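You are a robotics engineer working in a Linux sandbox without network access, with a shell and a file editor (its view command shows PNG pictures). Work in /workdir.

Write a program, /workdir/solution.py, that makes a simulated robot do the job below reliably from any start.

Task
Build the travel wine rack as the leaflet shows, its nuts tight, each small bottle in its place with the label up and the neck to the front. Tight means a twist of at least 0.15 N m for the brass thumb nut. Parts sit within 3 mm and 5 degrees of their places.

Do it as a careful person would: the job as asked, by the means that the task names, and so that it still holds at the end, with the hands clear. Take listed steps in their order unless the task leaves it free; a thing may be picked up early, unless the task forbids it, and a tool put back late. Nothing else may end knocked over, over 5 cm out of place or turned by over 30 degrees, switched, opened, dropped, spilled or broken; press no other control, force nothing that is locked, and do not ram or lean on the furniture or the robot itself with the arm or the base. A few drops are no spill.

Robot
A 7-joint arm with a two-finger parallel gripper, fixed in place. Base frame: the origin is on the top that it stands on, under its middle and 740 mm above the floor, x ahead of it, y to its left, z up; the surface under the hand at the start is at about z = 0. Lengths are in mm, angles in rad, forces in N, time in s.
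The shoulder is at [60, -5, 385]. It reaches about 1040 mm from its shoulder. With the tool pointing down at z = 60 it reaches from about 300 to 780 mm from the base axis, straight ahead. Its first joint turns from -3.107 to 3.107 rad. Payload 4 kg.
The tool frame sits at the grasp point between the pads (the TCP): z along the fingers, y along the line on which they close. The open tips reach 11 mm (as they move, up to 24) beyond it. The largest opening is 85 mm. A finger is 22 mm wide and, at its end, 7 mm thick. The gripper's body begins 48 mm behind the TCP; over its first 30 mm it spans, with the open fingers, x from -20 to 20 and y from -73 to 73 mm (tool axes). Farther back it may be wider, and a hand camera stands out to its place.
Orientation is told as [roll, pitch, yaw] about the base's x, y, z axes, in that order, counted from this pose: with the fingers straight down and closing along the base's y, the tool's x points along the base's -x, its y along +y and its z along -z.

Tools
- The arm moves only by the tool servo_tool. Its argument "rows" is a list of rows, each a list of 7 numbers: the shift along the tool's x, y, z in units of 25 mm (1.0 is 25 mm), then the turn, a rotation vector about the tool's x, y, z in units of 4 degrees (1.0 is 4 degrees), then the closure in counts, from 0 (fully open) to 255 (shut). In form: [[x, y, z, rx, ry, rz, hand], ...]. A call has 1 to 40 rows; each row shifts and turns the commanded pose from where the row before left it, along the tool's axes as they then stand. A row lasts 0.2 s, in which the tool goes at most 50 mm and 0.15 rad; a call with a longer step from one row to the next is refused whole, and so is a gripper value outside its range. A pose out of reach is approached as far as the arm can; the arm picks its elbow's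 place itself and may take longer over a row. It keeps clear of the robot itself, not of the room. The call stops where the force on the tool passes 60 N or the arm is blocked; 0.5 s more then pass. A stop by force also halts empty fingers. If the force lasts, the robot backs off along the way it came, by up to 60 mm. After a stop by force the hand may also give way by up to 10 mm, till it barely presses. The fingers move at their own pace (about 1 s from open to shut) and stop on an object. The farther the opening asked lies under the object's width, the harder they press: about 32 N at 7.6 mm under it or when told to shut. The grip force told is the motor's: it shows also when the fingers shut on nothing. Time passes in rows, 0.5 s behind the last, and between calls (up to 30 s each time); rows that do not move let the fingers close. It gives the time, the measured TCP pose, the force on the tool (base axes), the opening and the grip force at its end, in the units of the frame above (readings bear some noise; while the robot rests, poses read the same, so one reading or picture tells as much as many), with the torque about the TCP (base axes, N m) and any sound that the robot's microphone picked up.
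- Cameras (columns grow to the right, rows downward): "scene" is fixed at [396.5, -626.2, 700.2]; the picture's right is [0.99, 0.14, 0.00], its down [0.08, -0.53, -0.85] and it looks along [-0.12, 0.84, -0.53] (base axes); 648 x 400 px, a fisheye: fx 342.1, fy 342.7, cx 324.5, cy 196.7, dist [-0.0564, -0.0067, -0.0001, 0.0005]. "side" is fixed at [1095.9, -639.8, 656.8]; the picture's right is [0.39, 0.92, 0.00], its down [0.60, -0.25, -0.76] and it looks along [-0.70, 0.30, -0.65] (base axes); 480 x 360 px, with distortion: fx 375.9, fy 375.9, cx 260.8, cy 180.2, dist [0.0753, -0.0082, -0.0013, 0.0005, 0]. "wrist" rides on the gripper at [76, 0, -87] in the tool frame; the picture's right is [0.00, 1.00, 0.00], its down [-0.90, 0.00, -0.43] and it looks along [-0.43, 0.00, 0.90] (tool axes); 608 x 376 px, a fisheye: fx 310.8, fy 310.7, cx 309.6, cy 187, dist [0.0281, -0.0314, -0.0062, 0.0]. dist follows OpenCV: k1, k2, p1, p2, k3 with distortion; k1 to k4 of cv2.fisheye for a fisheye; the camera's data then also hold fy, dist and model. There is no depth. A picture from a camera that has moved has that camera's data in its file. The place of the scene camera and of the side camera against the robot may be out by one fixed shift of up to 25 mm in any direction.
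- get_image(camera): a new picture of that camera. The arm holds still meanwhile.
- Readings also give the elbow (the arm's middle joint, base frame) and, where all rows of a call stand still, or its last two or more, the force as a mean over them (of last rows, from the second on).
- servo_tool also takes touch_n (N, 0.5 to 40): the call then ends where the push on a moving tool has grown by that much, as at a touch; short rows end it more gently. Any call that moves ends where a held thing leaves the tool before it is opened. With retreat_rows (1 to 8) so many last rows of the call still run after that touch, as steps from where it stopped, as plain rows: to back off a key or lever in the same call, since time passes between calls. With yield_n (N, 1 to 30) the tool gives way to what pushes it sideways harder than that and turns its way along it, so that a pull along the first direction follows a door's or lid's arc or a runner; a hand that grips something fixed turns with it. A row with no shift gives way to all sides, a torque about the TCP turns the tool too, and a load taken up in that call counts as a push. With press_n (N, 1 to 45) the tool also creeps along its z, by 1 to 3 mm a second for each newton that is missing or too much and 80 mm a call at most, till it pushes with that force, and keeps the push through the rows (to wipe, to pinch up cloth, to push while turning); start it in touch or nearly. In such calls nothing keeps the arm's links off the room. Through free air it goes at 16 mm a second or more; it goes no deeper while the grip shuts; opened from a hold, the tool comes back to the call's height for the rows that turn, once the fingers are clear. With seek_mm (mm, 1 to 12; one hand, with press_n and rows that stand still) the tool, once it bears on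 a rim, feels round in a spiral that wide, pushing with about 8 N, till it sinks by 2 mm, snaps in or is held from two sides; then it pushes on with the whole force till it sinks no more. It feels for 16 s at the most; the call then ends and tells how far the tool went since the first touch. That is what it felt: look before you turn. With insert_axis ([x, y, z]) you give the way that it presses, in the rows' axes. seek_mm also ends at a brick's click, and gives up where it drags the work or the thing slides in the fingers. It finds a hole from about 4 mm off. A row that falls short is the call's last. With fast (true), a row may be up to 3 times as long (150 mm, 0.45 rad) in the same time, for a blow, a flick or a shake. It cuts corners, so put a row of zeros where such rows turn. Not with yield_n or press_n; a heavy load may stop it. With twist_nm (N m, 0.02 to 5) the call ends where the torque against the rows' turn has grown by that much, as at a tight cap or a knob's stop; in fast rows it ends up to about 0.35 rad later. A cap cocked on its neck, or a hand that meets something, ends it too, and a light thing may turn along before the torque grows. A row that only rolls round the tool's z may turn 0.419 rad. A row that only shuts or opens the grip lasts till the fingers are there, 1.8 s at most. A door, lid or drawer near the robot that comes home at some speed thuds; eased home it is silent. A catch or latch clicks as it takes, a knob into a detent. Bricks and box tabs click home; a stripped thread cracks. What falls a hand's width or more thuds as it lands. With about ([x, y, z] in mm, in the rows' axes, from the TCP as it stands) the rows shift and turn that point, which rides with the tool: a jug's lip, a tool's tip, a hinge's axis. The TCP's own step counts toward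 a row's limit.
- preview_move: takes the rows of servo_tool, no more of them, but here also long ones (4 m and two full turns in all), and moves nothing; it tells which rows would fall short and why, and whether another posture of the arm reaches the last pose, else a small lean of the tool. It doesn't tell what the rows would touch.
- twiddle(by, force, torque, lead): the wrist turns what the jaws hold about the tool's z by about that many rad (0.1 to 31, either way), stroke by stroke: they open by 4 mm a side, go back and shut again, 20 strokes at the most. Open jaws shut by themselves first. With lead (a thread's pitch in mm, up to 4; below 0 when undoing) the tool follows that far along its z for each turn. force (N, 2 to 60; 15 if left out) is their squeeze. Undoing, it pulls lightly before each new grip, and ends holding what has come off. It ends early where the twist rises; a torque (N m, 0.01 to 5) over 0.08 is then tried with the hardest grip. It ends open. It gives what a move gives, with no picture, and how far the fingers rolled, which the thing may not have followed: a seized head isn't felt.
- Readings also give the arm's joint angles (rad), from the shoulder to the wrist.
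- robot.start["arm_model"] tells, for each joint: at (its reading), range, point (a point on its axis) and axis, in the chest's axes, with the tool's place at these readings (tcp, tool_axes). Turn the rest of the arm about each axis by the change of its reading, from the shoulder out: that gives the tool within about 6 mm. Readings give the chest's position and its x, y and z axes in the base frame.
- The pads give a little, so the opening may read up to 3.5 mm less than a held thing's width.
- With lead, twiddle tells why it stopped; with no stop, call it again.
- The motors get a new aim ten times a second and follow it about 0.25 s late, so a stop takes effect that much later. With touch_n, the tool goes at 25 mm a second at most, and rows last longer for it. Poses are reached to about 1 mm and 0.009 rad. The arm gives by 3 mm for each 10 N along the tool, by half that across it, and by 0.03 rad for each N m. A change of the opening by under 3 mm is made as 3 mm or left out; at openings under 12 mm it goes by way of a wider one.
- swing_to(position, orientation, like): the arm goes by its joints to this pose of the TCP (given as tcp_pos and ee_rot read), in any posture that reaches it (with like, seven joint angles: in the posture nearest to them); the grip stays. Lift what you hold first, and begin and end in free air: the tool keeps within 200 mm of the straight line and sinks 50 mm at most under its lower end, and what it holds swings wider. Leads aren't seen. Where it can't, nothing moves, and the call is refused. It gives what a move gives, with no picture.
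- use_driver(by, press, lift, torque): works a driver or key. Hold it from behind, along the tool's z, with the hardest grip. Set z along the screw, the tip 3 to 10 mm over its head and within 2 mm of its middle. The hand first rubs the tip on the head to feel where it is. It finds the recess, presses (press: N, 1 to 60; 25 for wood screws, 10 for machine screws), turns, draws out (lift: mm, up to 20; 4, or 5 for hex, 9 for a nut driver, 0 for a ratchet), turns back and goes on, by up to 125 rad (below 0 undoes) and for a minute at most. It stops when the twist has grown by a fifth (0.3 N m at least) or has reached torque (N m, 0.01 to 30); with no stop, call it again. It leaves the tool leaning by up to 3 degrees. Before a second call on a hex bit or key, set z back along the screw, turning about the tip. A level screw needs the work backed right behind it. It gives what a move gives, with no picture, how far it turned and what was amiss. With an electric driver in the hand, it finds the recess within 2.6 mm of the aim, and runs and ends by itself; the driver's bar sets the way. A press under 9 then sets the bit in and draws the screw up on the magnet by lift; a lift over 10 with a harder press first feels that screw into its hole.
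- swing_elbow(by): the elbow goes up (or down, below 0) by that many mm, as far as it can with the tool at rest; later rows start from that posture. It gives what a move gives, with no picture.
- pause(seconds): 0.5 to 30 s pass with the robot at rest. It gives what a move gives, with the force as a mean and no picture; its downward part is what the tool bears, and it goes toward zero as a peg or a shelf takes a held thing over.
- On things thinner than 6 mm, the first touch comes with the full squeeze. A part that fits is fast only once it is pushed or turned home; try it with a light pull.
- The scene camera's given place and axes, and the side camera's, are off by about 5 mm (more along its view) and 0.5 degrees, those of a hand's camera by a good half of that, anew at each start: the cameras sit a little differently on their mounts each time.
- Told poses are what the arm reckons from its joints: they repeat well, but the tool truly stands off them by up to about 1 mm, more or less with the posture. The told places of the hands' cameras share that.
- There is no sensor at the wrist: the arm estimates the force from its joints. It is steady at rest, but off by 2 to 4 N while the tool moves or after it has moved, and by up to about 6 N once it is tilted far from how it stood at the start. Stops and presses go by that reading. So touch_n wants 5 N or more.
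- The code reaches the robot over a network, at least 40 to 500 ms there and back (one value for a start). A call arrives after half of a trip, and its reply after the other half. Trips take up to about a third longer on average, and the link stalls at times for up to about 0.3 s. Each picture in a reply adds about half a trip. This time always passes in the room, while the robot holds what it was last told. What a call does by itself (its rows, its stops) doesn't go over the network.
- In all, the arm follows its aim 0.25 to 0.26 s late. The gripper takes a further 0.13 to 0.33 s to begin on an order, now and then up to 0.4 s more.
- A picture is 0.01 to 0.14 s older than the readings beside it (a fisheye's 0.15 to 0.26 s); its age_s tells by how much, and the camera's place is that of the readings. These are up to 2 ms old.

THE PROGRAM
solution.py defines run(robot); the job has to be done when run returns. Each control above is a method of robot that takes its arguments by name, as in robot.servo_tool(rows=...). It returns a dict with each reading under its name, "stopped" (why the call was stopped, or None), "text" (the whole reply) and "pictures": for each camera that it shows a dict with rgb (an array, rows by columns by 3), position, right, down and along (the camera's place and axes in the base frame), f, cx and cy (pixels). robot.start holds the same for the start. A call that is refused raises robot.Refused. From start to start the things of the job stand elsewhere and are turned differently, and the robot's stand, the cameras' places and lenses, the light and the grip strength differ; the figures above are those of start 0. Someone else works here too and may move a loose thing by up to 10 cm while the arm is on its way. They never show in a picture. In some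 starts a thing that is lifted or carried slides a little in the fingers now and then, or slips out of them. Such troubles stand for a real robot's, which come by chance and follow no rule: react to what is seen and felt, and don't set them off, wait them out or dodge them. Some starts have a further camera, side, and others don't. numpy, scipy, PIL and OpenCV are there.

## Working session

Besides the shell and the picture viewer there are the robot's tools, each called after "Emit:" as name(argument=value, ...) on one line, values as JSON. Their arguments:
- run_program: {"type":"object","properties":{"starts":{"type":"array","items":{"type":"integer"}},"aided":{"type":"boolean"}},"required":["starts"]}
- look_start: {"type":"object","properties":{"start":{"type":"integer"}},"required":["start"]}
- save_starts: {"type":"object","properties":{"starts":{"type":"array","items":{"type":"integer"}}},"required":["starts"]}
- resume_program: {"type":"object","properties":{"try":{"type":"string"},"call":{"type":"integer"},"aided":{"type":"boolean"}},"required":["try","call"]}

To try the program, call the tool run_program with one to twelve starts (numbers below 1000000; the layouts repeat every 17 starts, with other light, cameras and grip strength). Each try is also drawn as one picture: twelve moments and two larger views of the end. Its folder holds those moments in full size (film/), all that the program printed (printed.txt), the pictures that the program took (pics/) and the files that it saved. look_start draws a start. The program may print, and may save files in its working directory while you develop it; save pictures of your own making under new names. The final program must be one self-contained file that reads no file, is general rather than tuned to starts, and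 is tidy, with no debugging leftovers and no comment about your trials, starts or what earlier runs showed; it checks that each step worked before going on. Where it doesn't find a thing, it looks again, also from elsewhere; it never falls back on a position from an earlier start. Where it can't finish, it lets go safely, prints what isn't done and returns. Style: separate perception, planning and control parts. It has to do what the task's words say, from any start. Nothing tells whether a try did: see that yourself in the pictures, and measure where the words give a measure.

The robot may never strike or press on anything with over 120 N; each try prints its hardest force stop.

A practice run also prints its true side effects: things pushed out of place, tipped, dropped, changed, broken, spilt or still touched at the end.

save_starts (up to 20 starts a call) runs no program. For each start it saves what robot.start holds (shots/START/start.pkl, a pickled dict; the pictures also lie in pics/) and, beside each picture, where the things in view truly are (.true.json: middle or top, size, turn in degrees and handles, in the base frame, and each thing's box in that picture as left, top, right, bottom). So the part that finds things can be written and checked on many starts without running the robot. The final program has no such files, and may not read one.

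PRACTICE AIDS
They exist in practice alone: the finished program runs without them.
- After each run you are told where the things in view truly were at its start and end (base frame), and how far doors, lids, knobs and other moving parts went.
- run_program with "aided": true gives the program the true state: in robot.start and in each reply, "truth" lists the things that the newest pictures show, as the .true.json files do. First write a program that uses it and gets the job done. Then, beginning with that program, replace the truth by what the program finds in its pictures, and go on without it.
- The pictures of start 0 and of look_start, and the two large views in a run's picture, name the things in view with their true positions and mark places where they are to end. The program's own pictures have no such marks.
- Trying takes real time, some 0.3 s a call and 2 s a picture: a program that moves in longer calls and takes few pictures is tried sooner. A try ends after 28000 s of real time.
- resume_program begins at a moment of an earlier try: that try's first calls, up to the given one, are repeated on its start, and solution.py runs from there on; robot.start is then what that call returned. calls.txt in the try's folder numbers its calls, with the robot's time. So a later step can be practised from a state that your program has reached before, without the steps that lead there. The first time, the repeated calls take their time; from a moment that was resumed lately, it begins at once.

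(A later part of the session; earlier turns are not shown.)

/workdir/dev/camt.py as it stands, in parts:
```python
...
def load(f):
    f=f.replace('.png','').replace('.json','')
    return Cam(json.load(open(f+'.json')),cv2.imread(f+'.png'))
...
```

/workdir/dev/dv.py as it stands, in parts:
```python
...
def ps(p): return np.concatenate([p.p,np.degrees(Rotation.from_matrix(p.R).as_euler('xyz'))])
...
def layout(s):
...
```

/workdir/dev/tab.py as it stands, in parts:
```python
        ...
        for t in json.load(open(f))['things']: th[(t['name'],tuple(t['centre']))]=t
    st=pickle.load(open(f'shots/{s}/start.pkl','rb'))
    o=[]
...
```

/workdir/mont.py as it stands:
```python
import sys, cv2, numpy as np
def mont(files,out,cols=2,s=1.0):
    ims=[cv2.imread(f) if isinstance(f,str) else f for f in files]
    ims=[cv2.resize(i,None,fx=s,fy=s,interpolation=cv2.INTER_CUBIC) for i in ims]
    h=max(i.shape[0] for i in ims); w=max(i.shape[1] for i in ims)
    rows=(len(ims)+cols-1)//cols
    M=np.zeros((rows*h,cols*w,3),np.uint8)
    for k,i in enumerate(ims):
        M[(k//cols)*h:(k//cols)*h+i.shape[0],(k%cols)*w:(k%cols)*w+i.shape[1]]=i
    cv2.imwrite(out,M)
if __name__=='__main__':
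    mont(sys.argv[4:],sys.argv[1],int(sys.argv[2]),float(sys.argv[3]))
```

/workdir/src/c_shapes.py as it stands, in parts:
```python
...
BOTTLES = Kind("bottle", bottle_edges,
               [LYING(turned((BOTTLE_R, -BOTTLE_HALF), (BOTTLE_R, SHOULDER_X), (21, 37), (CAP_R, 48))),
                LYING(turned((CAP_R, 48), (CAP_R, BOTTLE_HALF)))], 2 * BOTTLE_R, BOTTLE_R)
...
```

```bash
cd /workdir && cat dev/dbg.py dev/dv.py dev/ev.sh dev/ctx.sh dev/lg.sh dev/s13.py; ls; ls dev
```

```text
import json, pickle, os, sys, copy, glob
np.set_printoptions(precision=2,suppress=True,linewidth=200)
def ps(p): return np.concatenate([p.p,np.degrees(Rotation.from_matrix(p.R).as_euler('xyz'))])
def fm(a,n=1): return '['+' '.join('%.*f'%(n,x) for x in a)+']'
NL=[0]; NC=[0]; LOG=open('log.txt','w',buffering=1)
def log(*a): print(*a,file=LOG)
_look=Arm.look
def _dlook(a):
    v=_look(a); NL[0]+=1; NC[0]+=1
    with open('looks.txt','a') as f: f.write(json.dumps(dict(tool=[v.tool.p.tolist(),v.tool.R.tolist()],opening=v.opening,mount=[v.mount.p.tolist(),v.mount.R.tolist()],t=a.reply['t']))+'\n')
    return v
Arm.look=_dlook
def show(a,tag=''):
    l=a.reply; log('   ',tag,'c%d t%.0f'%(NC[0],l['t']),fm(l['tcp_pos']),'e',fm(a.error()*[1,1,1,57.3,57.3,57.3]),'F',fm(l['contact_force']),'T',fm(l['wrist_torque'],2),'w',l['gripper_width'],'g%.0f'%l['grip_force'],'el%.0f'%elbow_swerve(l['elbow'],a.tool),'J',fm(np.array(a.joints)[[2,6]],2),'%.2f'%wrist_roll(a.tool),(l.get('stopped') or '').replace('stopped in row','r').replace('the force on the tool changed by as much as was asked','touch').split('; the commanded')[0][:160])
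_note=Arm._note
def _dnote(a,r):
    NC[0]+=1; x=_note(a,r); t=r.get('text','')
    for w in ('thud','click','crack','heard','sound'):
        if w in t: log('    SOUND c%d'%NC[0],t[max(0,t.index(w)-60):t.index(w)+80].replace('\n',' ')); break
    return x
Arm._note=_dnote; NC[0]=-1
_follow=Arm.follow
def _dfollow(a,poses,**how):
    r=_follow(a,poses,**how)
    if r or how or np.abs(a.error()[:3]).max()>25: show(a,'>'+','.join('%s'%k[:2] for k in how))
    return r
Arm.follow=_dfollow
def wrapm(cls,name,before=None,after=None):
    f=getattr(cls,name)
    def g(s,*a,**k):
        if before: before(s,*a,**k)
        r=f(s,*a,**k)
        if after: after(s,r,*a,**k)
        return r
    setattr(cls,name,g)
QUIET=[0]
wrapm(Arm,'grip',after=lambda a,r,w:QUIET[0] or show(a,'grip%d'%w))
wrapm(Arm,'land',after=lambda a,r,*x,**k:show(a,'land%d'%r))
wrapm(Arm,'call',after=lambda a,r,t,**k:show(a,t))
_fit=Scene.fit
def _dfit(s,part,views,slack,search=None):
    f=_fit(s,part,views,slack,search)
    if len(views)==1 or f.quality>.6: log('  L%d'%(NL[0]-1),'HELD' if part is s.held else '',part,fm(ps(part.pose.inverse@f.pose)),'q%.2f'%f.quality,' '.join('%s%.1f'%(k,v) for k,v in sorted(f.shares.items())))
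    return f
Scene.fit=_dfit
wrapm(Scene,'calibrate',after=lambda s,r,v,p:log('calib',r,fm(v[0].mount.p),fm(ps(s.base.pose)) if s.base else ''))
wrapm(Scene,'find_parts',after=lambda s,r,v,c,*x:log('find',fm(c),'missing',[(k.name,c) for k,c in s.missing()]))
wrapm(Handler,'take',before=lambda s,m:log('== TAKE',m.part,fm(ps(m.start)),'to',fm(ps(s.scene.base.pose.inverse@m.goal)),'pitch,roll',fm(np.degrees(np.arcsin(m.grasp.tool.R[2,:2]))),'c%d'%NC[0]))
wrapm(Handler,'feel',after=lambda s,r,*a:s.scene.held and log('      z %.1f'%s.held_z()))
wrapm(Handler,'stroke',before=lambda *a:QUIET.__setitem__(0,1),after=lambda s,r,n,g,y:(QUIET.__setitem__(0,0),log('   stroke c%d t%.0f z%.1f twist %.2f el%.0f'%(NC[0],s.arm.reply['t'],n.pose.p[2],r,elbow_swerve(s.arm.reply['elbow'],s.arm.tool)))))
wrapm(Handler,'tighten',before=lambda s,n:log('== TIGHTEN',fm(n.pose.p),'lean %.2f'%plan_stroke(n.pose.p)[0].lean,len(plan_stroke(n.pose.p)[1]),'c%d'%NC[0]))
def _after(s,r,pose,fitted):
    p=s.move.part; v=s.look_from(s.arm.aim); log('  AFTER'); s.scene.fit(p,[v],[2,2,1.5,.1*(p.kind is BOTTLES),.01,.02*(p.kind not in ROUND)],[3,3,0,0,0,0])
wrapm(Handler,'let_go',after=_after)
_mi=Trouble.__init__
def _dmi(e,*a): log('!! MISHAP c%d'%NC[0],*a); _mi(e,*a)
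Trouble.__init__=_dmi
KINDS={k.name:k for k in (BASE,RAILS,SPACERS,NUTS,BOTTLES)}
def _dump(b,*a):
    sc=b.scene; P=lambda p:(p.p,p.R); a=b.arm
    pickle.dump(dict(base=P(sc.base.pose),parts=[(p.kind.name,P(p.pose),p.colour,(p.fitted,p.slack),[(v.rgb,P(v.tool),v.opening) for v in p.views] if p.kind is NUTS and not p.fitted else []) for p in sc.parts],beds=[P(p) for p in sc.beds],mount=P(a.mount),aim=P(a.aim),closure=a.closure,steps=len(b.steps),pic={k:v for k,v in PIC.items() if k!='rgb'}),open('ck%04d.pkl'%NC[0],'wb'))
wrapm(Builder,'advance',before=_dump)
PIC={}
_run=run
def run(robot):
    ck=open('/workdir/dev/resume').read().strip() if os.path.exists('/workdir/dev/resume') else ''
    if not ck: PIC.update(robot.start['pictures']['wrist']); return _run(robot)
    d=pickle.load(open('/workdir/runs/'+ck,'rb')); NC[0]=int(ck[-8:-4])-1; PIC.update(d['pic'])
    robot.start['pictures']={'wrist':d['pic']}
    def survey(b):
        sc,a=b.scene,b.arm; sc.base=Part(BASE,Pose(*d['base'])); sc.beds=[Pose(*p) for p in d['beds']]; a.mount=Pose(*d['mount']); a.aim=Pose(*d['aim']); a.closure=d['closure']
        for k,p,c,f,vs in d['parts']:
            sc.parts.append(Part(KINDS[k],Pose(*p),c,[View(dict(d['pic'],rgb=r),Pose(*t),o,a.mount) for r,t,o in vs])); sc.parts[-1].fitted,sc.parts[-1].slack=f if isinstance(f,tuple) else (f,k=='nut')
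        b.steps=b.steps[-d['steps']:]
    Builder.survey=survey
    _run(robot)
import sys,glob,json,time; sys.path.insert(0,'/workdir'); sys.path.insert(0,'/workdir/dev')
from mont import mont
for f in sorted(glob.glob('/workdir/src/[a-z]_*.py')): exec(compile(open(f).read(),f,'exec'))
np.set_printoptions(precision=2,suppress=True,linewidth=170)
M0=np.array([-1.04,-2.27,-2.11,-5.19e-3,.73e-3,2.37e-3])
CAMT=Pose([76,0,-87.],np.array([[0,1,0],[-.9026,0,-.4305],[-.4305,0,.9026]]).T)
def LV(f,mount=M0,opening=85.3):
    d=json.load(open(f.replace('.png','.json'))); d['rgb']=cv2.imread(f)[...,::-1]
    return View(d,told_camera(d)@CAMT.inverse,opening,CAMT.nudged(mount))
def V(run,n,**k): return LV(glob.glob(f'/workdir/runs/{run:03d}_*/pics/{n:03d}_wrist.png')[0],**k)
def rundir(run): return glob.glob(f'/workdir/runs/{run[0]:03d}_start{run[1]}' if isinstance(run,tuple) else f'/workdir/runs/{run:03d}_*')[0]
def looks(run): return [json.loads(l) for l in open(rundir(run)+'/looks.txt')]
def L(run,k,mount=None):
    """k-th look of a run"""
    l=looks(run)[k]; f=sorted(glob.glob(rundir(run)+'/pics/*_wrist.png'),key=lambda f:int(f.split('/')[-1].split('_')[0]))[k+1]
    d=json.load(open(f.replace('.png','.json'))); d['rgb']=cv2.imread(f)[...,::-1]
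    v=View(d,Pose(*l['tool']),l['opening'],mount or Pose(*l['mount'])); v.told=told_camera(d); return v
def draw(view,items,s=2,crop=None,mask=False):
    im=cv2.resize(view.rgb[...,::-1],None,fx=s,fy=s,interpolation=cv2.INTER_CUBIC)
    if mask: im[cv2.resize((~view.free).astype(np.uint8),None,fx=s,fy=s,interpolation=0)>0,2]//=3
    allp=[]
    for shape,pose in items:
        for e in shape(pose.inverse(view.camera.p)):
            P=(view.project(pose(e.points))+.5)*s-.5; allp.append(P)
            for u in P: cv2.circle(im,(int(round(u[0])),int(round(u[1]))),1 if s>2.5 else 0,(255,0,255),-1)
    if crop:
        c=np.concatenate(allp).mean(0); im=cv2.getRectSubPix(im,(crop,crop),(float(c[0]),float(c[1])))
    return im
def ps(p): return np.concatenate([p.p,np.degrees(Rotation.from_matrix(p.R).as_euler('xyz'))])
def bytag(shape,views,pose):
    """median edge offset in mm-ish per tag, outward positive"""
    o={}
    for v in views:
        p=Probes(v,shape(pose.inverse(v.camera.p)),pose,5.)
        if not p.count: continue
        off,s=p.peaks(2.5); sc=np.linalg.norm(pose(p.points)-v.camera.p,axis=1)/310
        for t,a,b,c,d,j in zip(p.tags,off,s,p.outward,sc,p.slopes):
            if b>4: o.setdefault(str(t),[]).append(a*c*d if c else a/j[0] if abs(j[0])>.3 else np.nan)
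    return {k:(round(float(np.nanmedian(v)),2),len(v)) for k,v in o.items()}

def layout(s):
    th={}
    for f in glob.glob(f'/workdir/shots/{s%17}/pics/*.true.json'):
        for t in json.load(open(f))['things']: th[(t['name'],tuple(t['centre']))]=t
    P=[]
    for t in th.values():
        n=t['name']; x,y,z=t['centre']; w=np.radians(t['yaw'])
        if 'base' in n: rack=Part(BASE,Pose.flat(x,y,0,w))
        elif 'bottle' in n: P.append(Part(BOTTLES,Pose.flat(x,y,29.5,w+np.pi/2),n.split()[1].split('-')[0]))
        elif 'rail' in n: P.append(Part(RAILS,Pose.flat(x,y,5,w)))
        elif 'spacer' in n: P.append(Part(SPACERS,Pose.flat(x,y,5,w)))
    S=[p for p in P if p.kind is SPACERS]
    for a in S:
        for b in S:
            d=b.pose.p-a.pose.p
            if 40<np.linalg.norm(d)<60 and d@a.pose.R[:,1]<0: P+=[Part(NUTS,b.pose.shifted(-50*k*a.pose.R[:,1])) for k in (1,2)]
    return rack,P

import pickle,re
KINDS={k.name:k for k in (BASE,RAILS,SPACERS,NUTS,BOTTLES)}
def CK(run,c):
    d=pickle.load(open(rundir(run)+'/ck%04d.pkl'%c,'rb')); sc=Scene(); sc.base=Part(BASE,Pose(*d['base'])); sc.beds=[Pose(*p) for p in d['beds']]
    for k,p,col,f,vs in d['parts']:
        sc.parts.append(Part(KINDS[k],Pose(*p),col)); sc.parts[-1].fitted,sc.parts[-1].slack=f if isinstance(f,tuple) else (f,False)
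    return sc
def episodes(run):
    """(header, call, lines)"""
    out=[]
    for l in open(rundir(run)+'/log.txt'):
        if l.startswith('=='): out.append((l.strip(),int(re.search(r'c(\d+)$',l.strip()).group(1)),[]))
        elif out: out[-1][2].append(l.rstrip())
    return out
#!/bin/bash
# ev.sh run [from-pattern]: the main events
grep -E '^(==|!!|find|    SOUND)' /workdir/runs/$1/log.txt | sed -e 's/-0\.0\b/0/g; s/\b0\.0\b/0/g; s/; the commanded.*//; s/pitch,roll //; s/\(SOUND c[0-9]*\).*heard:/\1/' | cut -c1-${W:-120} | awk '/^find/{n++; if(n>1){last=$0; next}} !/^find/{if(n>1)print last" (x"n")"; n=0} {print}' | sed -n "/${2:-==}/,\$p"
#!/bin/bash
# ctx.sh run before after [n-th]
f=/workdir/runs/$1/log.txt
n=$(grep -n '^!! ' $f | sed -n "${4:-1}p" | cut -d: -f1)
sed -n "$((n-$2)),$((n+$3))p" $f | sed -e 's/ T \[[^]]*\]//' -e 's/-0\.0\b/0/g; s/\b0\.0\b/0/g' | cut -c1-${W:-150}
#!/bin/bash
# lg.sh run from-call to-call
awk -v a=$2 -v b=$3 '{if(match($0,/ c[0-9]+/)){c=substr($0,RSTART+2,RLENGTH-2)+0} if(c>=a&&c<=b)print}' /workdir/runs/$1/log.txt | sed -e 's/ T \[[^]]*\]//' -e 's/ e \[[^]]*\]//' -e 's/ el[0-9]* J .*\] [-0-9.]*//' -e 's/-0\.0\b/0/g; s/\b0\.0\b/0/g; s/^ *//; s/\(SOUND c[0-9]*\).*heard:/\1/' | grep -v swing_elbow | cut -c1-${W:-130}
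exec(open('/workdir/dev/dv.py').read())
def stub(eye):
    b,_=grazing(eye,ROD_R)
    return flanks(eye,ROD_R,NUT_Z+.5,ROD_TOP-1,.8,tag='rod')+[rim(ROD_R-.3,ROD_TOP-.3,b+1.8,b+2*np.pi-1.8,spacing=.8,tag='tip')]+near_rim(eye,HOLE_R,NUT_Z,spacing=.8,tag='hole')
R=[];ims=[]
for s in (103,104,105,106,108,109,110,112,113):
    run=(16,s); E=episodes(run)
    for i,(h,c,ls) in enumerate(E[:-2]):
        if 'TAKE nut' in h and 'TIGHTEN' in E[i+1][0] and not any('!!' in l for l in E[i+1][2][:12]):
            k=int(re.search(r'L(\d+)',[l for l in ls if ' base ' in l][0]).group(1)); v=L(run,k); sc=CK(run,c)
            pos=np.array([float(x) for x in re.search(r'\[(.*?)\]',E[i+1][0]).group(1).split()])
            true=min([p for p in CK(run,E[i+2][1]).parts if p.kind is NUTS and p.fitted],key=lambda p:np.linalg.norm(p.pose.p-pos)).pose.p
            nut=Part(NUTS,Pose([*v.tool([0,0,20])[:2],ROD_TOP+28])); sc.parts.append(nut)
            foot=min(ROD_FEET,key=lambda f:np.linalg.norm((sc.base.pose(f)-true)[:2]))
            e=lambda p:((p-true)*[1,1,0]@v.tool.R)[:2]
            e0=e(sc.base.pose(foot))
            f=sc.fit(sc.base,[v],BASE_SLACK,[4,4,0,0,0,.015]); sc.move_base(f.pose); e1=e(f.pose(foot))
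            rail=min([p for p in sc.parts if p.kind is RAILS and p.pose.p[2]>90],key=lambda p:abs(p.pose.inverse(true)[1]))
            g=sc.fit(rail,[v],[3,3,.1,1e-4,1e-4,.01],[4,3,0,0,0,0]); e2=e(g.pose(rail.pose.inverse(f.pose(foot))))
            u=fit_outline(stub,[v],Pose(f.pose(foot)),[3,3,0,0,0,0],[4,4,0,0,0,0],[nut]); e3=e(u.pose.p)
            seek=any('servo_tool' in l for l in ls)
            print(s,k,e0,e1,'q%.2f'%f.quality,e2,'q%.2f'%g.quality,e3,'q%.2f'%u.quality,'SEEK'*seek); R.append([e0,e1,e2,e3])
R=np.array(R); print(R.mean(0),R.std(0))
__pycache__
b.sh
dev
mont.py
pics
pr.sh
runs
shots
solution.py
src
start0
v
ba.py
camt.py
crop.py
ctx.sh
dbg.py
dv.py
e1.py
e14.py
e15.py
e16.py
e2.py
e3.py
e4.py
e5.py
e6.py
e7.py
e8.py
e9.py
ev.sh
lg.sh
lib0.py
lib1.py
resume
s1.py
s10.py
s11.py
s12.py
s13.py
s2.py
s3.py
s4.py
s5.py
s6.py
s7.py
s8.py
s9.py
t1.py
t2.py
t3.py
tab.py
tw.py
```

```bash
cd /workdir && W=140 dev/ev.sh 016_start107; W=170 dev/ctx.sh 016_start107 14 14; ls runs/016_start107 runs/016_start107/film; tail -5 runs/016_start107/printed.txt | cut -c1-300
```

```text
== TAKE rail [127.0 -476.8 5.0 0 0 179.5] to [0 40.0 16.0 0 0 180.0] [0 0] c76
== TAKE rail [127.4 -422.9 5.0 0 0 -0.5] to [0 -40.0 16.0 0 0 0] [0 0] c112
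== TAKE red bottle [100.2 -284.1 29.5 0 0 89.4] to [-68.0 -37.0 58.5 0 0 -90.0] [-6.0 0] c143
== TAKE blue bottle [174.6 -287.3 29.5 0 0 -90.5] to [68.0 -37.0 58.5 0 0 -90.0] [6.0 0] c167
== TAKE green bottle [25.6 -286.2 29.5 0 0 -89.7] to [-278.1 -233.7 29.9 0 -0.1 -62.4] [0 0] c198
== TAKE purple bottle [808.9 -273.3 29.5 0 0 -90.0] to [-216.6 -190.8 29.9 0 0.1 117.7] [17.8 -9.0] c223
== TAKE white bottle [883.8 -270.2 29.5 0 0 90.9] to [-348.6 -260.2 29.9 0 0.1 118.5] [10.7 -27.0] c255
!! MISHAP c275 stopped in row 1: the arm was blocked
find [883.5 -269.5 29.9] missing []
== TAKE white bottle [882.9 -270.5 29.5 0 0 90.1] to [-348.6 -260.2 29.9 0 0.1 118.5] [10.7 -27.0] c298
!! MISHAP c317 stopped in row 33: the arm was blocked
find [883.3 -269.6 29.7] missing []
== TAKE white bottle [883.9 -271.2 29.5 0 0 90.1] to [-348.6 -260.2 29.9 0 0.1 118.5] [10.7 -27.0] c339
!! MISHAP c355 stopped in row 33: the arm was blocked
find [883.9 -270.4 29.9] missing []
== TAKE white bottle [882.9 -271.7 29.5 0 0 90.5] to [-348.6 -260.2 29.9 0 0.1 118.5] [10.7 -27.0] c380
!! MISHAP c397 stopped in row 34: the arm was blocked
find [882.4 -270.9 29.7] missing []
== TAKE white bottle [883.2 -272.8 29.5 0 0 90.7] to [-348.6 -260.2 29.9 0 0.1 118.5] [10.7 -27.0] c419
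!! MISHAP c438 stopped in row 1: the arm was blocked
find [883.6 -271.6 30.0] missing []
== TAKE white bottle [883.2 -272.6 29.5 0 0 91.1] to [-348.6 -260.2 29.9 0 0.1 118.5] [10.7 -27.0] c460
!! MISHAP c479 stopped in row 33: the arm was blocked (forearm on something outside)
find [883.8 -271.6 29.9] missing []
== TAKE white bottle [883.3 -273.4 29.5 0 0 90.4] to [-348.6 -260.2 29.9 0 0.1 118.5] [10.7 -27.0] c499
!! MISHAP c518 stopped in row 1: the arm was blocked
      z 32.1
    grip55 c252 t517 [175.0 -303.4 39.1] e [-0.2 0.2 0.1 0 0.1 0.1] F [-0.6 0.8 -0.8] w 54.8 g0 el50 J [-0.18 2.49] 2.73 
  AFTER
  L62  purple bottle [0.6 0.2 1.1 -2.8 -0.2 0.1] q0.89 body0.7 cap0.9 collar0.9 heel0.5 label00.9 label11.0 seam1.0
== TAKE white bottle [883.8 -270.2 29.5 0 0 90.9] to [-348.6 -260.2 29.9 0 0.1 118.5] pitch,roll [10.7 -27.0] c255
    swing_elbow c259 t532 [818.6 -261.3 243.2] e [0 0 0 0 0 0] F [1.7 -1.6 -0.6] w 54.8 g0 el52 J [0.44 -1.06] -1.29 
  L63  white bottle [0.2 0.2 0.2 0 0 -0.1] q0.79 body0.4 cap0.9 collar1.0 crown0.9 heel0.2 label01.0 label11.0 seam0.9
  L64  white bottle [0 0.3 0.3 0 0 -0.1] q0.75 body0.6 cap0.7 collar1.0 crown1.0 heel0.2 label00.8 label10.7 seam0.9
    >to c264 t540 [875.6 -287.0 44.4] e [-0.3 -0.4 -0.3 -0.1 0.3 -0.1] F [0.6 1.0 -0.5] w 54.8 g0 el29 J [0.46 -1.17] -1.29 
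    land4 c269 t550 [876.2 -286.5 43.9] e [0.3 0.1 -0.8 -0.1 0.3 -0.1] F [1.8 1.0 -0.5] w 54.8 g0 el29 J [0.45 -1.18] -1.29 
  L65  white bottle [0.5 -0.3 0 0 0 -0.7] q0.68 body0.5 heel0.3 label01.0 label10.4 seam1.0
    grip0 c271 t553 [876.1 -286.5 44.1] e [0.2 0.1 -0.6 -0.1 0.3 -0.1] F [1.7 1.2 -0.6] w 50.0 g36 el29 J [0.45 -1.18] -1.29 
  L66 HELD white bottle [0.2 -0.9 -0.3 0 -0.4 0] q0.74 body0.6 heel0.5 label01.0 label10.5 seam1.0
    > c275 t564 [29.0 -308.6 247.6] e [0 0 0 0 0 0] F [0.9 1.5 -4.1] w 50.0 g36 el11 J [-0.04 1.14] 0.57 r 1: the arm was blocked
!! MISHAP c275 stopped in row 1: the arm was blocked; the commanded pose is now the measured one
  L67 HELD white bottle [0 0.1 0.1 0 0.1 0.2] q0.69 body0.4 heel0.4 label01.0 label10.5 seam1.0
    >to c279 t578 [876.2 -288.7 49.9] e [0.9 -2.2 1.8 -0.3 0.1 -0.3] F [1.5 0.2 -2.5] w 50.0 g35 el30 J [0.46 -1.20] -1.30 
      z 35.6
    land4 c284 t589 [875.2 -286.4 47.8] e [-0.1 0.1 -0.3 0.1 -0.2 0] F [1.1 1.3 -4.0] w 50.0 g36 el31 J [0.44 -1.18] -1.30 
    >to c285 t592 [875.5 -286.6 44.3] e [0 0 0 0 0 0] F [0.5 2.3 -1.3] w 50.0 g36 el30 J [0.44 -1.18] -1.30 r 9: touch
      z 30.2
    grip55 c286 t593 [875.6 -286.6 44.4] e [0.1 0 0.1 0 0 0.1] F [0 1.0 0.3] w 55.2 g0 el30 J [0.44 -1.18] -1.30 
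  AFTER
  L68  white bottle [-0.6 1.5 0.5 4.3 0.3 -0.2] q0.88 body0.7 cap0.9 collar1.0 heel0.0 label01.0 label11.0 seam1.0
  L72  bottle [1.1 2.5 2.7 0 0 -2.1] q0.77 body0.8 cap0.8 collar0.9 crown0.5 heel0.2 label01.0 label11.0 seam0.6
  L72  bottle [3.0 2.8 3.1 0 0 1.8] q0.93 body1.0 cap1.0 collar1.0 crown0.5 heel0.2 label01.0 label11.0 seam1.0
find [883.5 -269.5 29.9] missing []
== TAKE white bottle [882.9 -270.5 29.5 0 0 90.1] to [-348.6 -260.2 29.9 0 0.1 118.5] pitch,roll [10.7 -27.0] c298
    swing_elbow c301 t630 [818.0 -259.7 255.6] e [0 0 0 0 0 0] F [1.1 1.6 -0.2] w 55.2 g0 el39 J [0.34 -1.15] -1.31 
runs/016_start107:
calls.txt
ck0076.pkl
ck0112.pkl
ck0143.pkl
ck0167.pkl
ck0198.pkl
ck0223.pkl
ck0255.pkl
ck0298.pkl
ck0339.pkl
ck0380.pkl
ck0419.pkl
ck0460.pkl
ck0499.pkl
film
film.png
log.txt
looks.txt
pics
printed.txt
solution.py

runs/016_start107/film:
00_0s.png
01_45s.png
02_83s.png
03_128s.png
04_185s.png
05_260s.png
06_403s.png
07_563s.png
08_735s.png
09_863s.png
10_1011s.png
11_1137s.png
mishap: stopped in row 34: the arm was blocked; the commanded pose is now the measured one
mishap: stopped in row 1: the arm was blocked; the commanded pose is now the measured one
mishap: stopped in row 33: the arm was blocked (forearm on something outside); the commanded pose is now the measured one
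mishap: stopped in row 1: the arm was blocked; the commanded pose is now the measured one
Stopped: stopped in row 1: the arm was blocked; the commanded pose is now the measured one. Not done: the lower bottles, four spacers, two upper rails, four nuts, the upper bottles.
```

```bash
cd /workdir && W=170 dev/ctx.sh 016_start113 30 30
```

```text
    >to c99 t198 [341.2 -220.2 157.0] e [-0.1 0.4 0.6 0.3 0.1 -0.1] F [-0.9 -0.9 0.3] w 16.0 g45 el14 J [-0.05 -0.20] -0.15 
      z 128.7
  L30 HELD rail [-0.1 0 -0.1 0 0.1 0] q0.91 lip0.7 top0.9
    >to c102 t205 [341.1 -220.2 48.7] e [-0.4 0.4 -0.8 -0.1 0 -0.1] F [-1.2 -1.0 -0.3] w 16.0 g44 el8 J [-0.01 -0.21] -0.15 
      z 20.3
    >to c103 t207 [341.0 -220.4 44.7] e [0 0 0 0 0 0] F [1.2 -0.7 1.3] w 16.0 g44 el8 J [-0.01 -0.21] -0.15 r 5: touch
      z 16.3
    grip26 c104 t208 [340.8 -220.1 44.6] e [-0.2 0.3 -0.1 -0.4 -0.2 0] F [0.7 0 0.3] w 26.0 g0 el7 J [-0.00 -0.21] -0.15 
  AFTER
  L31  rail [0.4 0 1.2 0 -0.1 -0.1] q0.98 lip1.0 top1.0
== TAKE rail [0.8 -462.6 5.0 0 0 0.1] to [0 -40.0 16.0 0 0 180.0] pitch,roll [0 0] c107
    swing_elbow c109 t217 [-0.5 -461.9 243.3] e [0 0 0 0 0 0] F [0.4 -1.1 -0.6] w 26.0 g0 el68 J [0.50 -1.13] -1.44 
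  L32  rail [0 -0.1 0.4 0 0 0] q1.00 end1.0 hole1.0 lip1.0 top1.0
  L33  rail [-0.2 0.2 0.5 0 0 0] q0.99 end1.0 hole1.0 lip1.0 top1.0
    >to c114 t224 [0.8 -461.9 33.3] e [0.1 0.7 0.5 -0.1 -0.1 -0.1] F [0.4 -1.8 0.1] w 26.0 g0 el57 J [0.28 -0.97] -1.44 
    land2 c117 t230 [0.8 -462.3 33.3] e [0.1 0.3 0.5 -0.1 -0.1 -0.1] F [-0.4 -1.0 0.1] w 26.0 g0 el57 J [0.28 -0.97] -1.44 
  L34  rail [0 0.3 0 0 0 0] q0.95 lip0.8 top0.9
    grip0 c119 t231 [0.8 -462.3 33.3] e [0.1 0.3 0.5 -0.1 -0.1 -0.1] F [0.3 -0.2 1.7] w 16.0 g45 el57 J [0.28 -0.97] -1.44 
  L35 HELD rail [0.4 0.3 -0.3 0 -0.3 0] q0.95 lip0.9 top0.9
    swing_elbow c122 t235 [0.9 -462.8 73.0] e [0 0 0 0 0 0] F [-0.4 -0.9 -0.5] w 16.0 g45 el31 J [0.18 -1.19] -1.44 
  L36 HELD rail [0.7 0 -0.6 0 -0.7 0] q0.92 lip0.8 top0.9
  L36  base [0.3 -0.2 -0.1 0 0 0] q1.00 slab1.0
    >to c127 t244 [282.7 -275.3 168.5] e [-0.8 0.9 0.4 0.1 0.2 0.2] F [-1.1 -0.8 1.2] w 16.0 g45 el54 J [-0.31 -0.22] 0.09 
      z 140.3
    land4 c132 t253 [283.7 -276.2 169.0] e [0.2 0 0.9 0 0.1 0] F [-0.3 -0.6 0.2] w 16.0 g44 el55 J [-0.31 -0.22] 0.08 
    >to c133 t255 [283.0 -275.8 157.2] e [-0.5 0.4 1.1 0.2 0.2 -0.1] F [-3.0 1.1 1.6] w 16.0 g45 el53 J [-0.29 -0.24] 0.08 
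      z 129.0
  L37 HELD rail [0 0 0 0 0.1 0] q0.96 lip1.0 top0.9
    >to c136 t258 [283.0 -275.7 152.2] e [0 0 0 0 0 0] F [-0.8 0.2 3.1] w 16.0 g45 el51 J [-0.28 -0.24] 0.08 r 4: touch
      z 123.9
!! MISHAP c137 the rail sticks on the rods
  L38 HELD rail [-0.5 0 0.6 0 0 0] q0.94 lip0.8 top1.0
    >to c141 t270 [3.3 -464.1 36.5] e [2.6 -1.4 -1.1 -0.4 -0.5 0.2] F [-1.2 -1.3 0.5] w 16.0 g45 el30 J [0.16 -1.18] -1.45 
      z 8.8
    land4 c147 t281 [1.0 -462.2 37.8] e [0.3 0.5 0.2 0 0 0] F [0 -0.7 -0.4] w 16.0 g44 el33 J [0.17 -1.18] -1.45 
    >to c148 t284 [0.7 -463.5 33.4] e [0 0 0 0 0 0] F [-0.9 -1.8 0.9] w 16.0 g45 el32 J [0.17 -1.17] -1.45 r 9: touch
      z 5.7
    grip26 c149 t285 [0.5 -462.5 33.5] e [-0.2 1.0 0.1 -0.2 0.3 0.1] F [-0.2 -1.8 0.3] w 26.0 g0 el32 J [0.17 -1.17] -1.45 
  AFTER
  L39  rail [-0.4 0.1 0.1 0 0.1 0.1] q0.98 lip0.9 top1.0
    swing_elbow c154 t292 [2.0 -461.8 254.9] e [0 0 0 0 0 0] F [0.3 -0.5 1.9] w 26.0 g0 el49 J [0.38 -2.15] -2.36 
    swing_elbow c161 t304 [0.8 -462.3 254.4] e [0 0 0 0 0 0] F [-0.1 -0.1 0.5] w 26.0 g0 el46 J [-0.28 0.64] 0.79 
  L43  rail [-2.8 3.6 2.4 0 0 0.2] q0.94 end0.8 foot0.9 hole1.0 lip1.0 ridge0.8 top1.0
  L43  rail [-0.4 5.5 2.5 0 0 0] q0.99 end0.9 foot1.0 hole1.0 lip0.9 ridge1.0 top1.0
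  L43  rail [5.2 3.8 2.3 0 0 0.2] q0.72 end0.1 foot0.8 hole0.4 lip0.8 ridge0.7 top0.8
  L43  rail [-7.3 -7.7 2.5 0 0 1.5] q0.81 end0.2 foot0.9 hole0.4 lip0.8 ridge0.8 top0.9
  L43  nut [1.7 0.9 1.4 0 0 0] q0.98 dome0.9 flank1.0 foot1.0
find [0.7 -462.3 6.0] missing []
== TAKE rail [-0.1 -462.7 5.0 0 0 0.2] to [0 -40.0 16.0 0 0 180.0] pitch,roll [0 0] c163
    swing_elbow c164 t312 [0.6 -462.5 255.5] e [0 0 0 0 0 0] F [0.1 -0.1 1.0] w 26.0 g0 el64 J [-0.40 2.14] 2.36 
    swing_elbow c167 t320 [0.7 -462.4 255.2] e [0 0 0 0 0 0] F [0 -1.2 0.3] w 26.0 g0 el65 J [0.50 -1.16] -1.44 
  L44  rail [0.3 -0.1 0.4 0 0 0] q1.00 end1.0 hole1.0 lip1.0 top1.0
  L45  rail [0.1 0.4 0.3 0 0 0] q0.99 end1.0 hole1.0 lip0.9 top1.0
    >to c172 t328 [0.1 -462.5 31.4] e [-0.1 -0.1 -1.1 0.3 0 0] F [0.2 -1.3 -0.2] w 26.0 g0 el56 J [0.28 -0.98] -1.44 
    land2 c175 t333 [0.1 -462.2 32.0] e [-0.1 0.2 -0.5 0 0.1 0] F [0.1 -1.1 0.9] w 26.0 g0 el56 J [0.28 -0.98] -1.44 
  L46  rail [0.3 0 0 0 0 0] q0.92 lip0.7 top0.9
    grip0 c177 t335 [0 -462.2 32.1] e [-0.2 0.2 -0.4 0.1 0.1 0] F [-0.3 -0.9 1.0] w 16.0 g45 el56 J [0.28 -0.98] -1.44 
  L47 HELD rail [0.1 0.6 0 0 -0.1 0] q0.95 lip0.9 top0.9
    swing_elbow c180 t338 [0.4 -462.5 71.7] e [0 0 0 0 0 0] F [0 -1.3 0.1] w 16.0 g44 el29 J [0.17 -1.20] -1.44 
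  L48 HELD rail [0.6 0 -0.5 0 -0.6 0] q0.91 lip0.8 top0.9
  L48  base [-0.4 0.1 -0.1 0 0 0] q1.00 slab1.0
```

View /workdir/runs/016_start107/film.png

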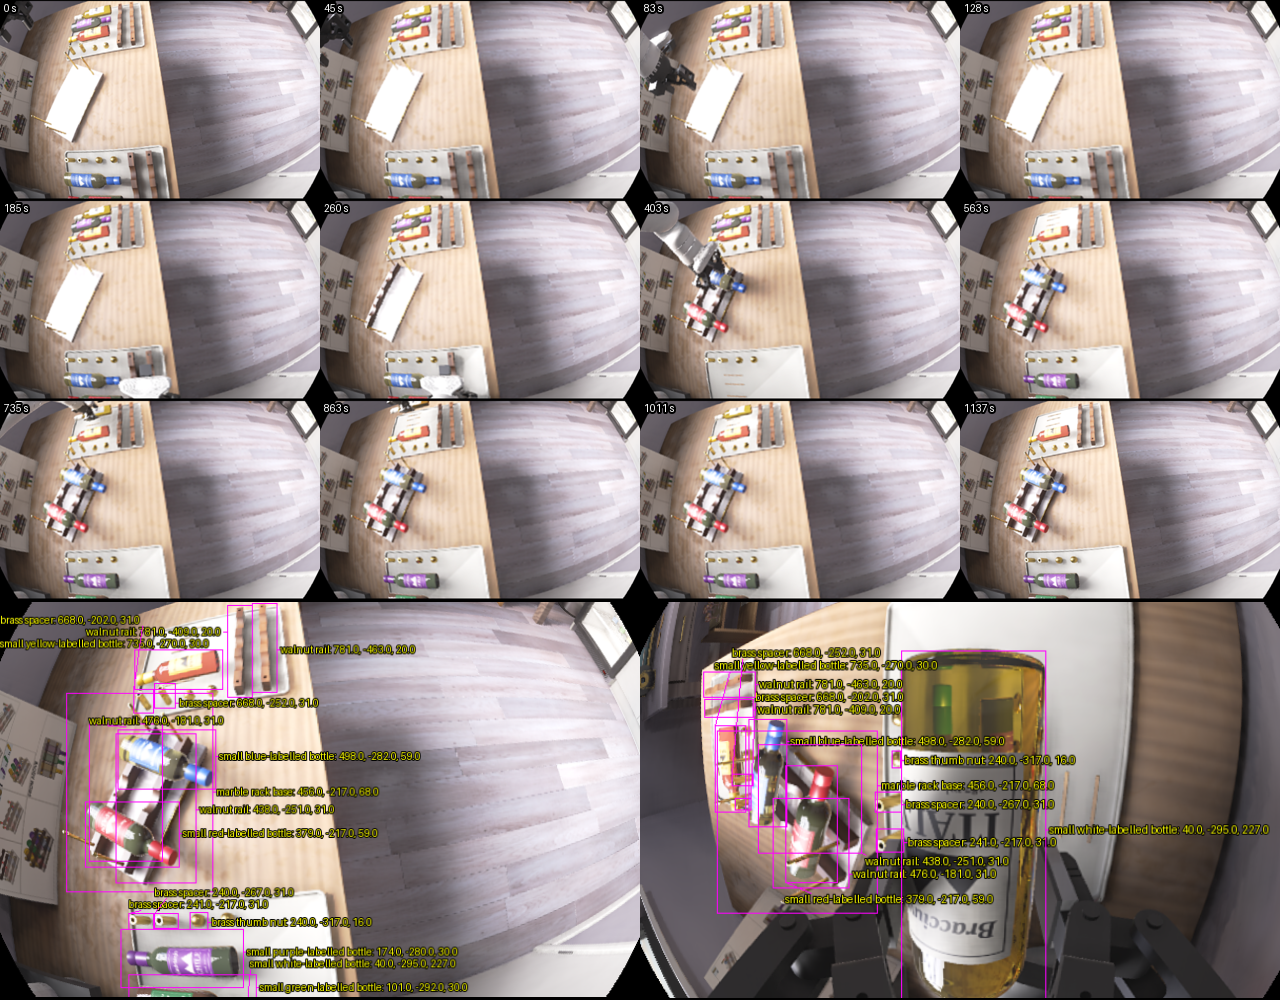

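```bash
cd /workdir && grep -n -E 'blocked' runs/016_start107/log.txt | cut -c1-200 | grep -v MISHAP; sed -n 272,277p runs/016_start107/calls.txt | cut -c1-260
```

```text
184:    > c275 t564 [29.0 -308.6 247.6] e [0.0 0.0 0.0 0.0 0.0 0.0] F [0.9 1.5 -4.1] T [-0.22 0.12 -0.35] w 50.0 g36 el11 J [-0.04 1.14] 0.57 r 1: the arm was blocked
207:    > c317 t662 [34.9 -319.1 246.1] e [0.0 0.0 0.0 0.0 0.0 0.0] F [1.4 2.0 -5.3] T [-0.41 0.14 -0.36] w 50.0 g36 el64 J [-0.49 0.95] 0.55 r 33: the arm was blocked
231:    > c355 t750 [38.9 -318.2 248.3] e [0.0 0.0 0.0 0.0 0.0 0.0] F [2.5 1.7 -3.8] T [-0.24 0.34 -0.40] w 50.0 g36 el63 J [-0.47 0.95] 0.55 r 33: the arm was blocked
255:    > c397 t851 [34.7 -307.5 252.5] e [0.0 0.0 0.0 0.0 0.0 0.0] F [0.2 1.4 -2.3] T [-0.24 0.07 -0.16] w 50.0 g36 el72 J [-0.58 0.89] 0.57 r 34: the arm was blocked
278:    > c438 t948 [33.1 -302.2 245.1] e [0.0 0.0 0.0 0.0 0.0 0.0] F [1.0 0.8 -5.4] T [-0.23 -0.05 -0.21] w 50.0 g37 el11 J [-0.05 1.17] 0.58 r 1: the arm was blocked
301:    > c479 t1044 [34.9 -324.4 243.6] e [0.0 0.0 0.0 0.0 0.0 0.0] F [0.8 1.5 -3.6] T [-0.37 0.13 -0.20] w 50.4 g36 el56 J [-0.42 0.97] 0.54 r 33: the arm was blocked (forearm on something outside)
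324:    > c518 t1137 [32.7 -311.1 241.7] e [0.0 0.0 0.0 0.0 0.0 0.0] F [1.6 1.5 -2.5] T [-0.08 0.32 -0.13] w 50.0 g36 el20 J [-0.13 1.11] 0.56 r 1: the arm was blocked
272 555.0 s servo_tool
273 555.2 s get_image
274 562.9 s servo_tool
275 563.9 s servo_tool
276 570.9 s servo_tool
277 573.8 s servo_tool
```

```bash
cd /workdir && cat > dev/s14.py <<'E'
exec(open('/workdir/dev/dv.py').read())
ims=[]
for s in range(17):
    rack,P=layout(s)
    pts=np.vstack([p.pose(p.kind.corners) for p in P])
    d=pickle.load(open(f'shots/{s}/start.pkl','rb'))
    print(s,'rack',ps(rack.pose)[[0,1,5]].round(),'x',pts[:,0].min().round(),pts[:,0].max().round(),'y',pts[:,1].min().round(),pts[:,1].max().round(),'bottles x',sorted(int(p.pose.p[0]) for p in P if p.kind is BOTTLES), len(P))
    im=cv2.resize(cv2.imread(glob.glob(f'shots/{s}/pics/*scene.png')[0]),(320,198)); cv2.putText(im,str(s),(5,20),0,.7,(0,0,255),2); ims.append(im)
ims+= [ims[0]*0]*3
cv2.imwrite('v/m.png',np.vstack([np.hstack(ims[i:i+4]) for i in range(0,20,4)]))
E
OMP_NUM_THREADS=1 python3 dev/s14.py
```

```text
0 rack [ 358. -259. -151.] x -89.0 811.0 y -488.0 -175.0 bottles x [-63, 11, 85, 635, 709, 783] 18
1 rack [ 413. -226.   74.] x -54.0 861.0 y -481.0 -175.0 bottles x [-15, 60, 133, 685, 759, 833] 18
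2 rack [ 428. -220.   88.] x -116.0 811.0 y -484.0 -175.0 bottles x [-83, -8, 65, 635, 709, 783] 18
3 rack [ 462. -195.    4.] x 2.0 913.0 y -487.0 -169.0 bottles x [35, 108, 182, 738, 811, 886] 18
4 rack [353. 113.  45.] x 31.0 872.0 y -433.0 403.0 bottles x [118, 165, 217, 605, 660, 709] 18
5 rack [ 456. -217.  -28.] x -3.0 911.0 y -485.0 -175.0 bottles x [26, 100, 174, 735, 809, 883] 18
6 rack [ 382. -220.  -75.] x -71.0 861.0 y -489.0 -168.0 bottles x [-19, 55, 128, 685, 759, 833] 18
7 rack [ 470. -250.   52.] x 21.0 911.0 y -483.0 -175.0 bottles x [47, 121, 195, 735, 809, 883] 18
8 rack [ 365. -177.  -20.] x -115.0 811.0 y -483.0 -171.0 bottles x [-81, -7, 67, 635, 709, 783] 18
9 rack [ 387. -255.   64.] x -97.0 811.0 y -485.0 -175.0 bottles x [-62, 13, 86, 635, 709, 783] 18
10 rack [ 322. -213.  -46.] x -146.0 761.0 y -480.0 -172.0 bottles x [-113, -39, 35, 585, 659, 733] 18
11 rack [ 312. -248.  -46.] x -129.0 761.0 y -471.0 -175.0 bottles x [-101, -27, 47, 585, 659, 733] 18
12 rack [ 416. -272.   99.] x -29.0 861.0 y -471.0 -175.0 bottles x [-1, 73, 147, 685, 759, 833] 18
13 rack [ 376. -167.   83.] x -31.0 861.0 y -440.0 -125.0 bottles x [-2, 72, 146, 685, 759, 833] 18
14 rack [ 452. -214.  -74.] x -30.0 911.0 y -486.0 -161.0 bottles x [27, 100, 173, 735, 809, 883] 18
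15 rack [ 459. -245. -146.] x -12.0 911.0 y -476.0 -175.0 bottles x [16, 90, 164, 735, 809, 883] 18
16 rack [ 405. -237.  -75.] x -34.0 861.0 y -491.0 -175.0 bottles x [-5, 69, 143, 685, 759, 833] 18
```

View /workdir/v/m.png

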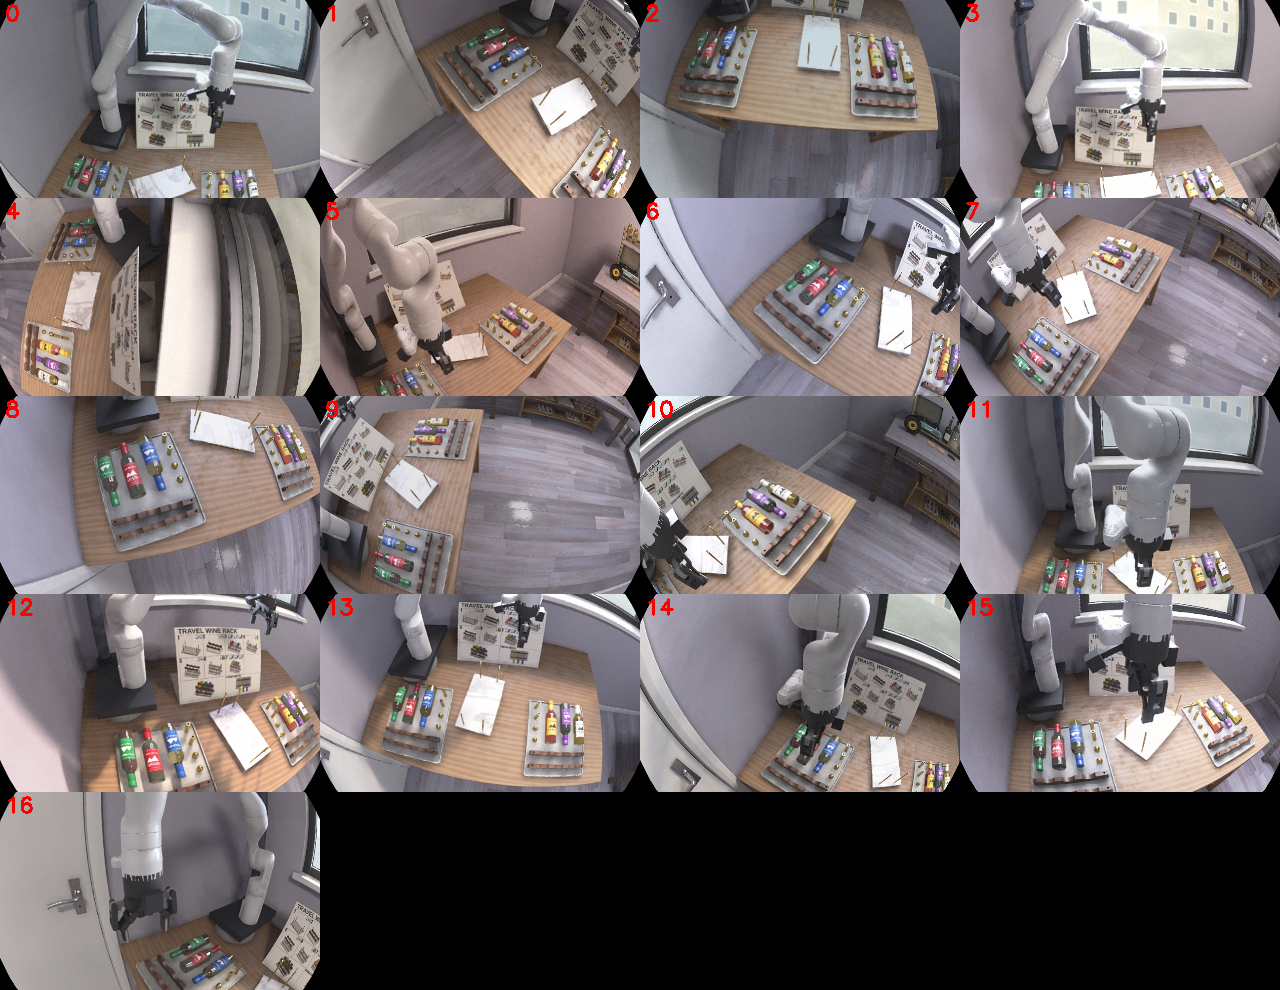

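```bash
cd /workdir && cat dev/e15.py dev/e16.py; ls runs | tail -22 | tr '\n' ' '; for r in runs/017* runs/018* runs/019* runs/02*; do [ -d $r ] && { echo "## $r"; grep -h -i -E 'twiddle|rose|rolled' $r/log.txt $r/printed.txt | cut -c1-330 | head -8; }; done
```

```text
def run(robot):
    a=Arm(robot)
    def st(tag): print(tag,'t%.1f'%a.reply['t'],fm(a.tool.p),fm(a.joints,2),'%.2f'%wrist_roll(a.tool),fm(a.torque,2),a.reply['stopped'])
    for xy in ((330,0),(480,100)):
        p=round_of_looks(xy,300,(2.6,))[0]
        a.move(p,rest=3); a.call('swing_elbow',by=300); a.move(p,rest=3); st('start')
        for dz in (0,0.06):
            for s in (1,-1):
                try:
                    a.call('servo_tool',rows=[[0,0,s*dz/25,0,0,s*5.9,0]]*13); st('roll %d %.2f'%(s,dz))
                except robot.Refused as e: print('refused',e)
        for s in (1,-1):
            a.call('servo_tool',rows=[[0,0,0,0,0,s*2.,0]]*38); st('slow %d'%s)
    a.call('servo_tool',rows=[[0,0,0,0,0,0,255]]); print(a.reply['grip_force'],a.opening)

def truth(arm,name='thumb'):
    r=arm.robot.get_image(camera='wrist'); NC[0]+=1; NL[0]+=1
    with open('looks.txt','a') as f: f.write('{}\n')
    return [(t['centre'],t['yaw']) for t in r['truth'] if name in t['name'] or 'marble' in t['name']] if not isinstance(r['truth'],dict) else r['truth']
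def tw(arm,**k):
    t=arm.reply['t']; p=arm.tool; r=arm.call('twiddle',**k)
    log('TW',k,'dt%.0f'%(r['t']-t),'moved',fm(p.step_to(arm.tool),2),[x for x in r['text'].split('\n') if x.startswith(('fingers','strokes','stopped','heard'))]); return r
def _build(b):
    h,sc,arm=b.hands,b.scene,b.arm
    places=rod_places(NUT_Z)
    def perch(xy,k):
        nut=min(sc.loose(NUTS),key=lambda p:np.linalg.norm(p.pose.p[:2]-xy))
        mv=plan_move(nut,[sc.base.pose@places[k]],sc.others(nut),clutter(nut)); place=sc.base.pose.inverse@mv.goal
        h.take(mv); h.perch(place)
        grasp,yaws=plan_stroke(nut.pose.p)
        if grasp.lean==0: yaws=yaws[len(yaws)//2:]
        nut.pose=Pose.flat(*nut.pose.p,yaws[0]); arm.set_opening(grasp.opening)
        h.cruise(within_reach(backed(Pose.flat(*nut.pose.p, np.mean(yaws)) @ grasp.tool, 85))); h.reach(nut,grasp)
        return nut,grasp,yaws
    nut,grasp,yaws=perch([283,-139],2)
    log(truth(arm))
    for i in range(5):
        r=tw(arm,by=31,force=15,torque=.2,lead=1.0); log(truth(arm))
        if r['stopped'] and 'rose' in r['stopped']: break
    for tq in (.15,.2,.25,.3,.4,.6):
        tw(arm,by=.2,force=15,torque=tq,lead=1.0); log(truth(arm))
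    arm.grip(SHUT); p=arm.aim
    for i in range(20):
        arm.follow([p.nudged([0,0,0,0,0,.06*i])]*2); log('step %.2f'%(.06*i),'Tz %.2f'%arm.torque[2],'F',fm(arm.force),'w',arm.opening,truth(arm) if i%2 else '')
    arm.grip(31); log('open Tz %.2f'%arm.torque[2],truth(arm))
    for tq in (.2,.3):
        tw(arm,by=.2,force=15,torque=tq,lead=1.0); log(truth(arm))
    nut.slack=False; h.go(backed(arm.aim,30),step=10)
    nut,grasp,yaws=perch([580,153],1)
    for i in range(24):
        h.stroke(nut,grasp,yaws)
        if nut.pose.p[2]<129.2:
            at=arm.aim; r=tw(arm,by=.15,force=15,torque=.2,lead=1.0); arm.grip(grasp.opening); h.go(at,rest=3); log(truth(arm,'zz'))
            if r['stopped'] and 'rose' in r['stopped']: break
    for tq in (.2,.3):
        at=arm.aim; tw(arm,by=.15,force=15,torque=tq,lead=1.0); arm.grip(grasp.opening); h.go(at,rest=3)
    h.go(backed(arm.aim,30),step=10)
Builder.build=_build
012_start26 012_start27 012_start29 012_start30 012_start33 013_start37 013_start38 014_start38 015_start0 016_start102 016_start103 016_start104 016_start105 016_start106 016_start107 016_start108 016_start109 016_start110 016_start111 016_start112 016_start113 017_start38 ## runs/017_start38
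    twiddle c425 t950 [464.5 168.4 158.1] e [0.0 0.0 0.0 0.0 0.0 0.0] F [1.2 2.0 -0.3] T [-0.18 0.18 0.06] w 32.8 g0 el158 J [0.89 -2.96] 2.56 
TW {'by': 31, 'force': 15, 'torque': 0.2, 'lead': 1.0} dt65 moved [0.02 0.53 2.60 0.00 0.02 -2.61] ['fingers rolled: 16.232', 'strokes: 6']
    twiddle c427 t1022 [464.8 168.4 155.4] e [0.0 0.0 0.0 0.0 0.0 0.0] F [0.1 -0.8 0.9] T [0.34 0.06 0.29] w 31.7 g0 el162 J [0.91 -2.95] 2.55 
TW {'by': 31, 'force': 15, 'torque': 0.2, 'lead': 1.0} dt73 moved [-0.30 0.04 2.70 0.00 -0.01 0.01] ['fingers rolled: 15.708', 'strokes: 6']
    twiddle c429 t1064 [464.3 169.0 154.5] e [0.0 0.0 0.0 0.0 0.0 0.0] F [0.3 -1.6 -0.5] T [0.31 -0.04 0.00] w 31.7 g0 el108 J [0.63 -2.03] -2.62 the twist at the wrist rose to the torque asked for
TW {'by': 31, 'force': 15, 'torque': 0.2, 'lead': 1.0} dt42 moved [0.62 0.49 0.90 -0.00 -0.00 -1.11] ['fingers rolled: 5.812', 'strokes: 4', 'stopped: the twist at the wrist rose to the torque asked for']
    twiddle c431 t1076 [464.5 169.2 154.4] e [0.0 0.0 0.0 0.0 0.0 0.0] F [0.6 -1.7 0.2] T [0.37 -0.01 0.12] w 31.7 g0 el108 J [0.64 -2.04] -2.63 the twist at the wrist rose to the torque asked for
TW {'by': 0.2, 'force': 15, 'torque': 0.15, 'lead': 1.0} dt12 moved [-0.28 -0.04 0.10 0.00 0.00 0.01] ['fingers rolled: 0.017', 'strokes: 2', 'stopped: the twist at the wrist rose to the torque asked for']
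```

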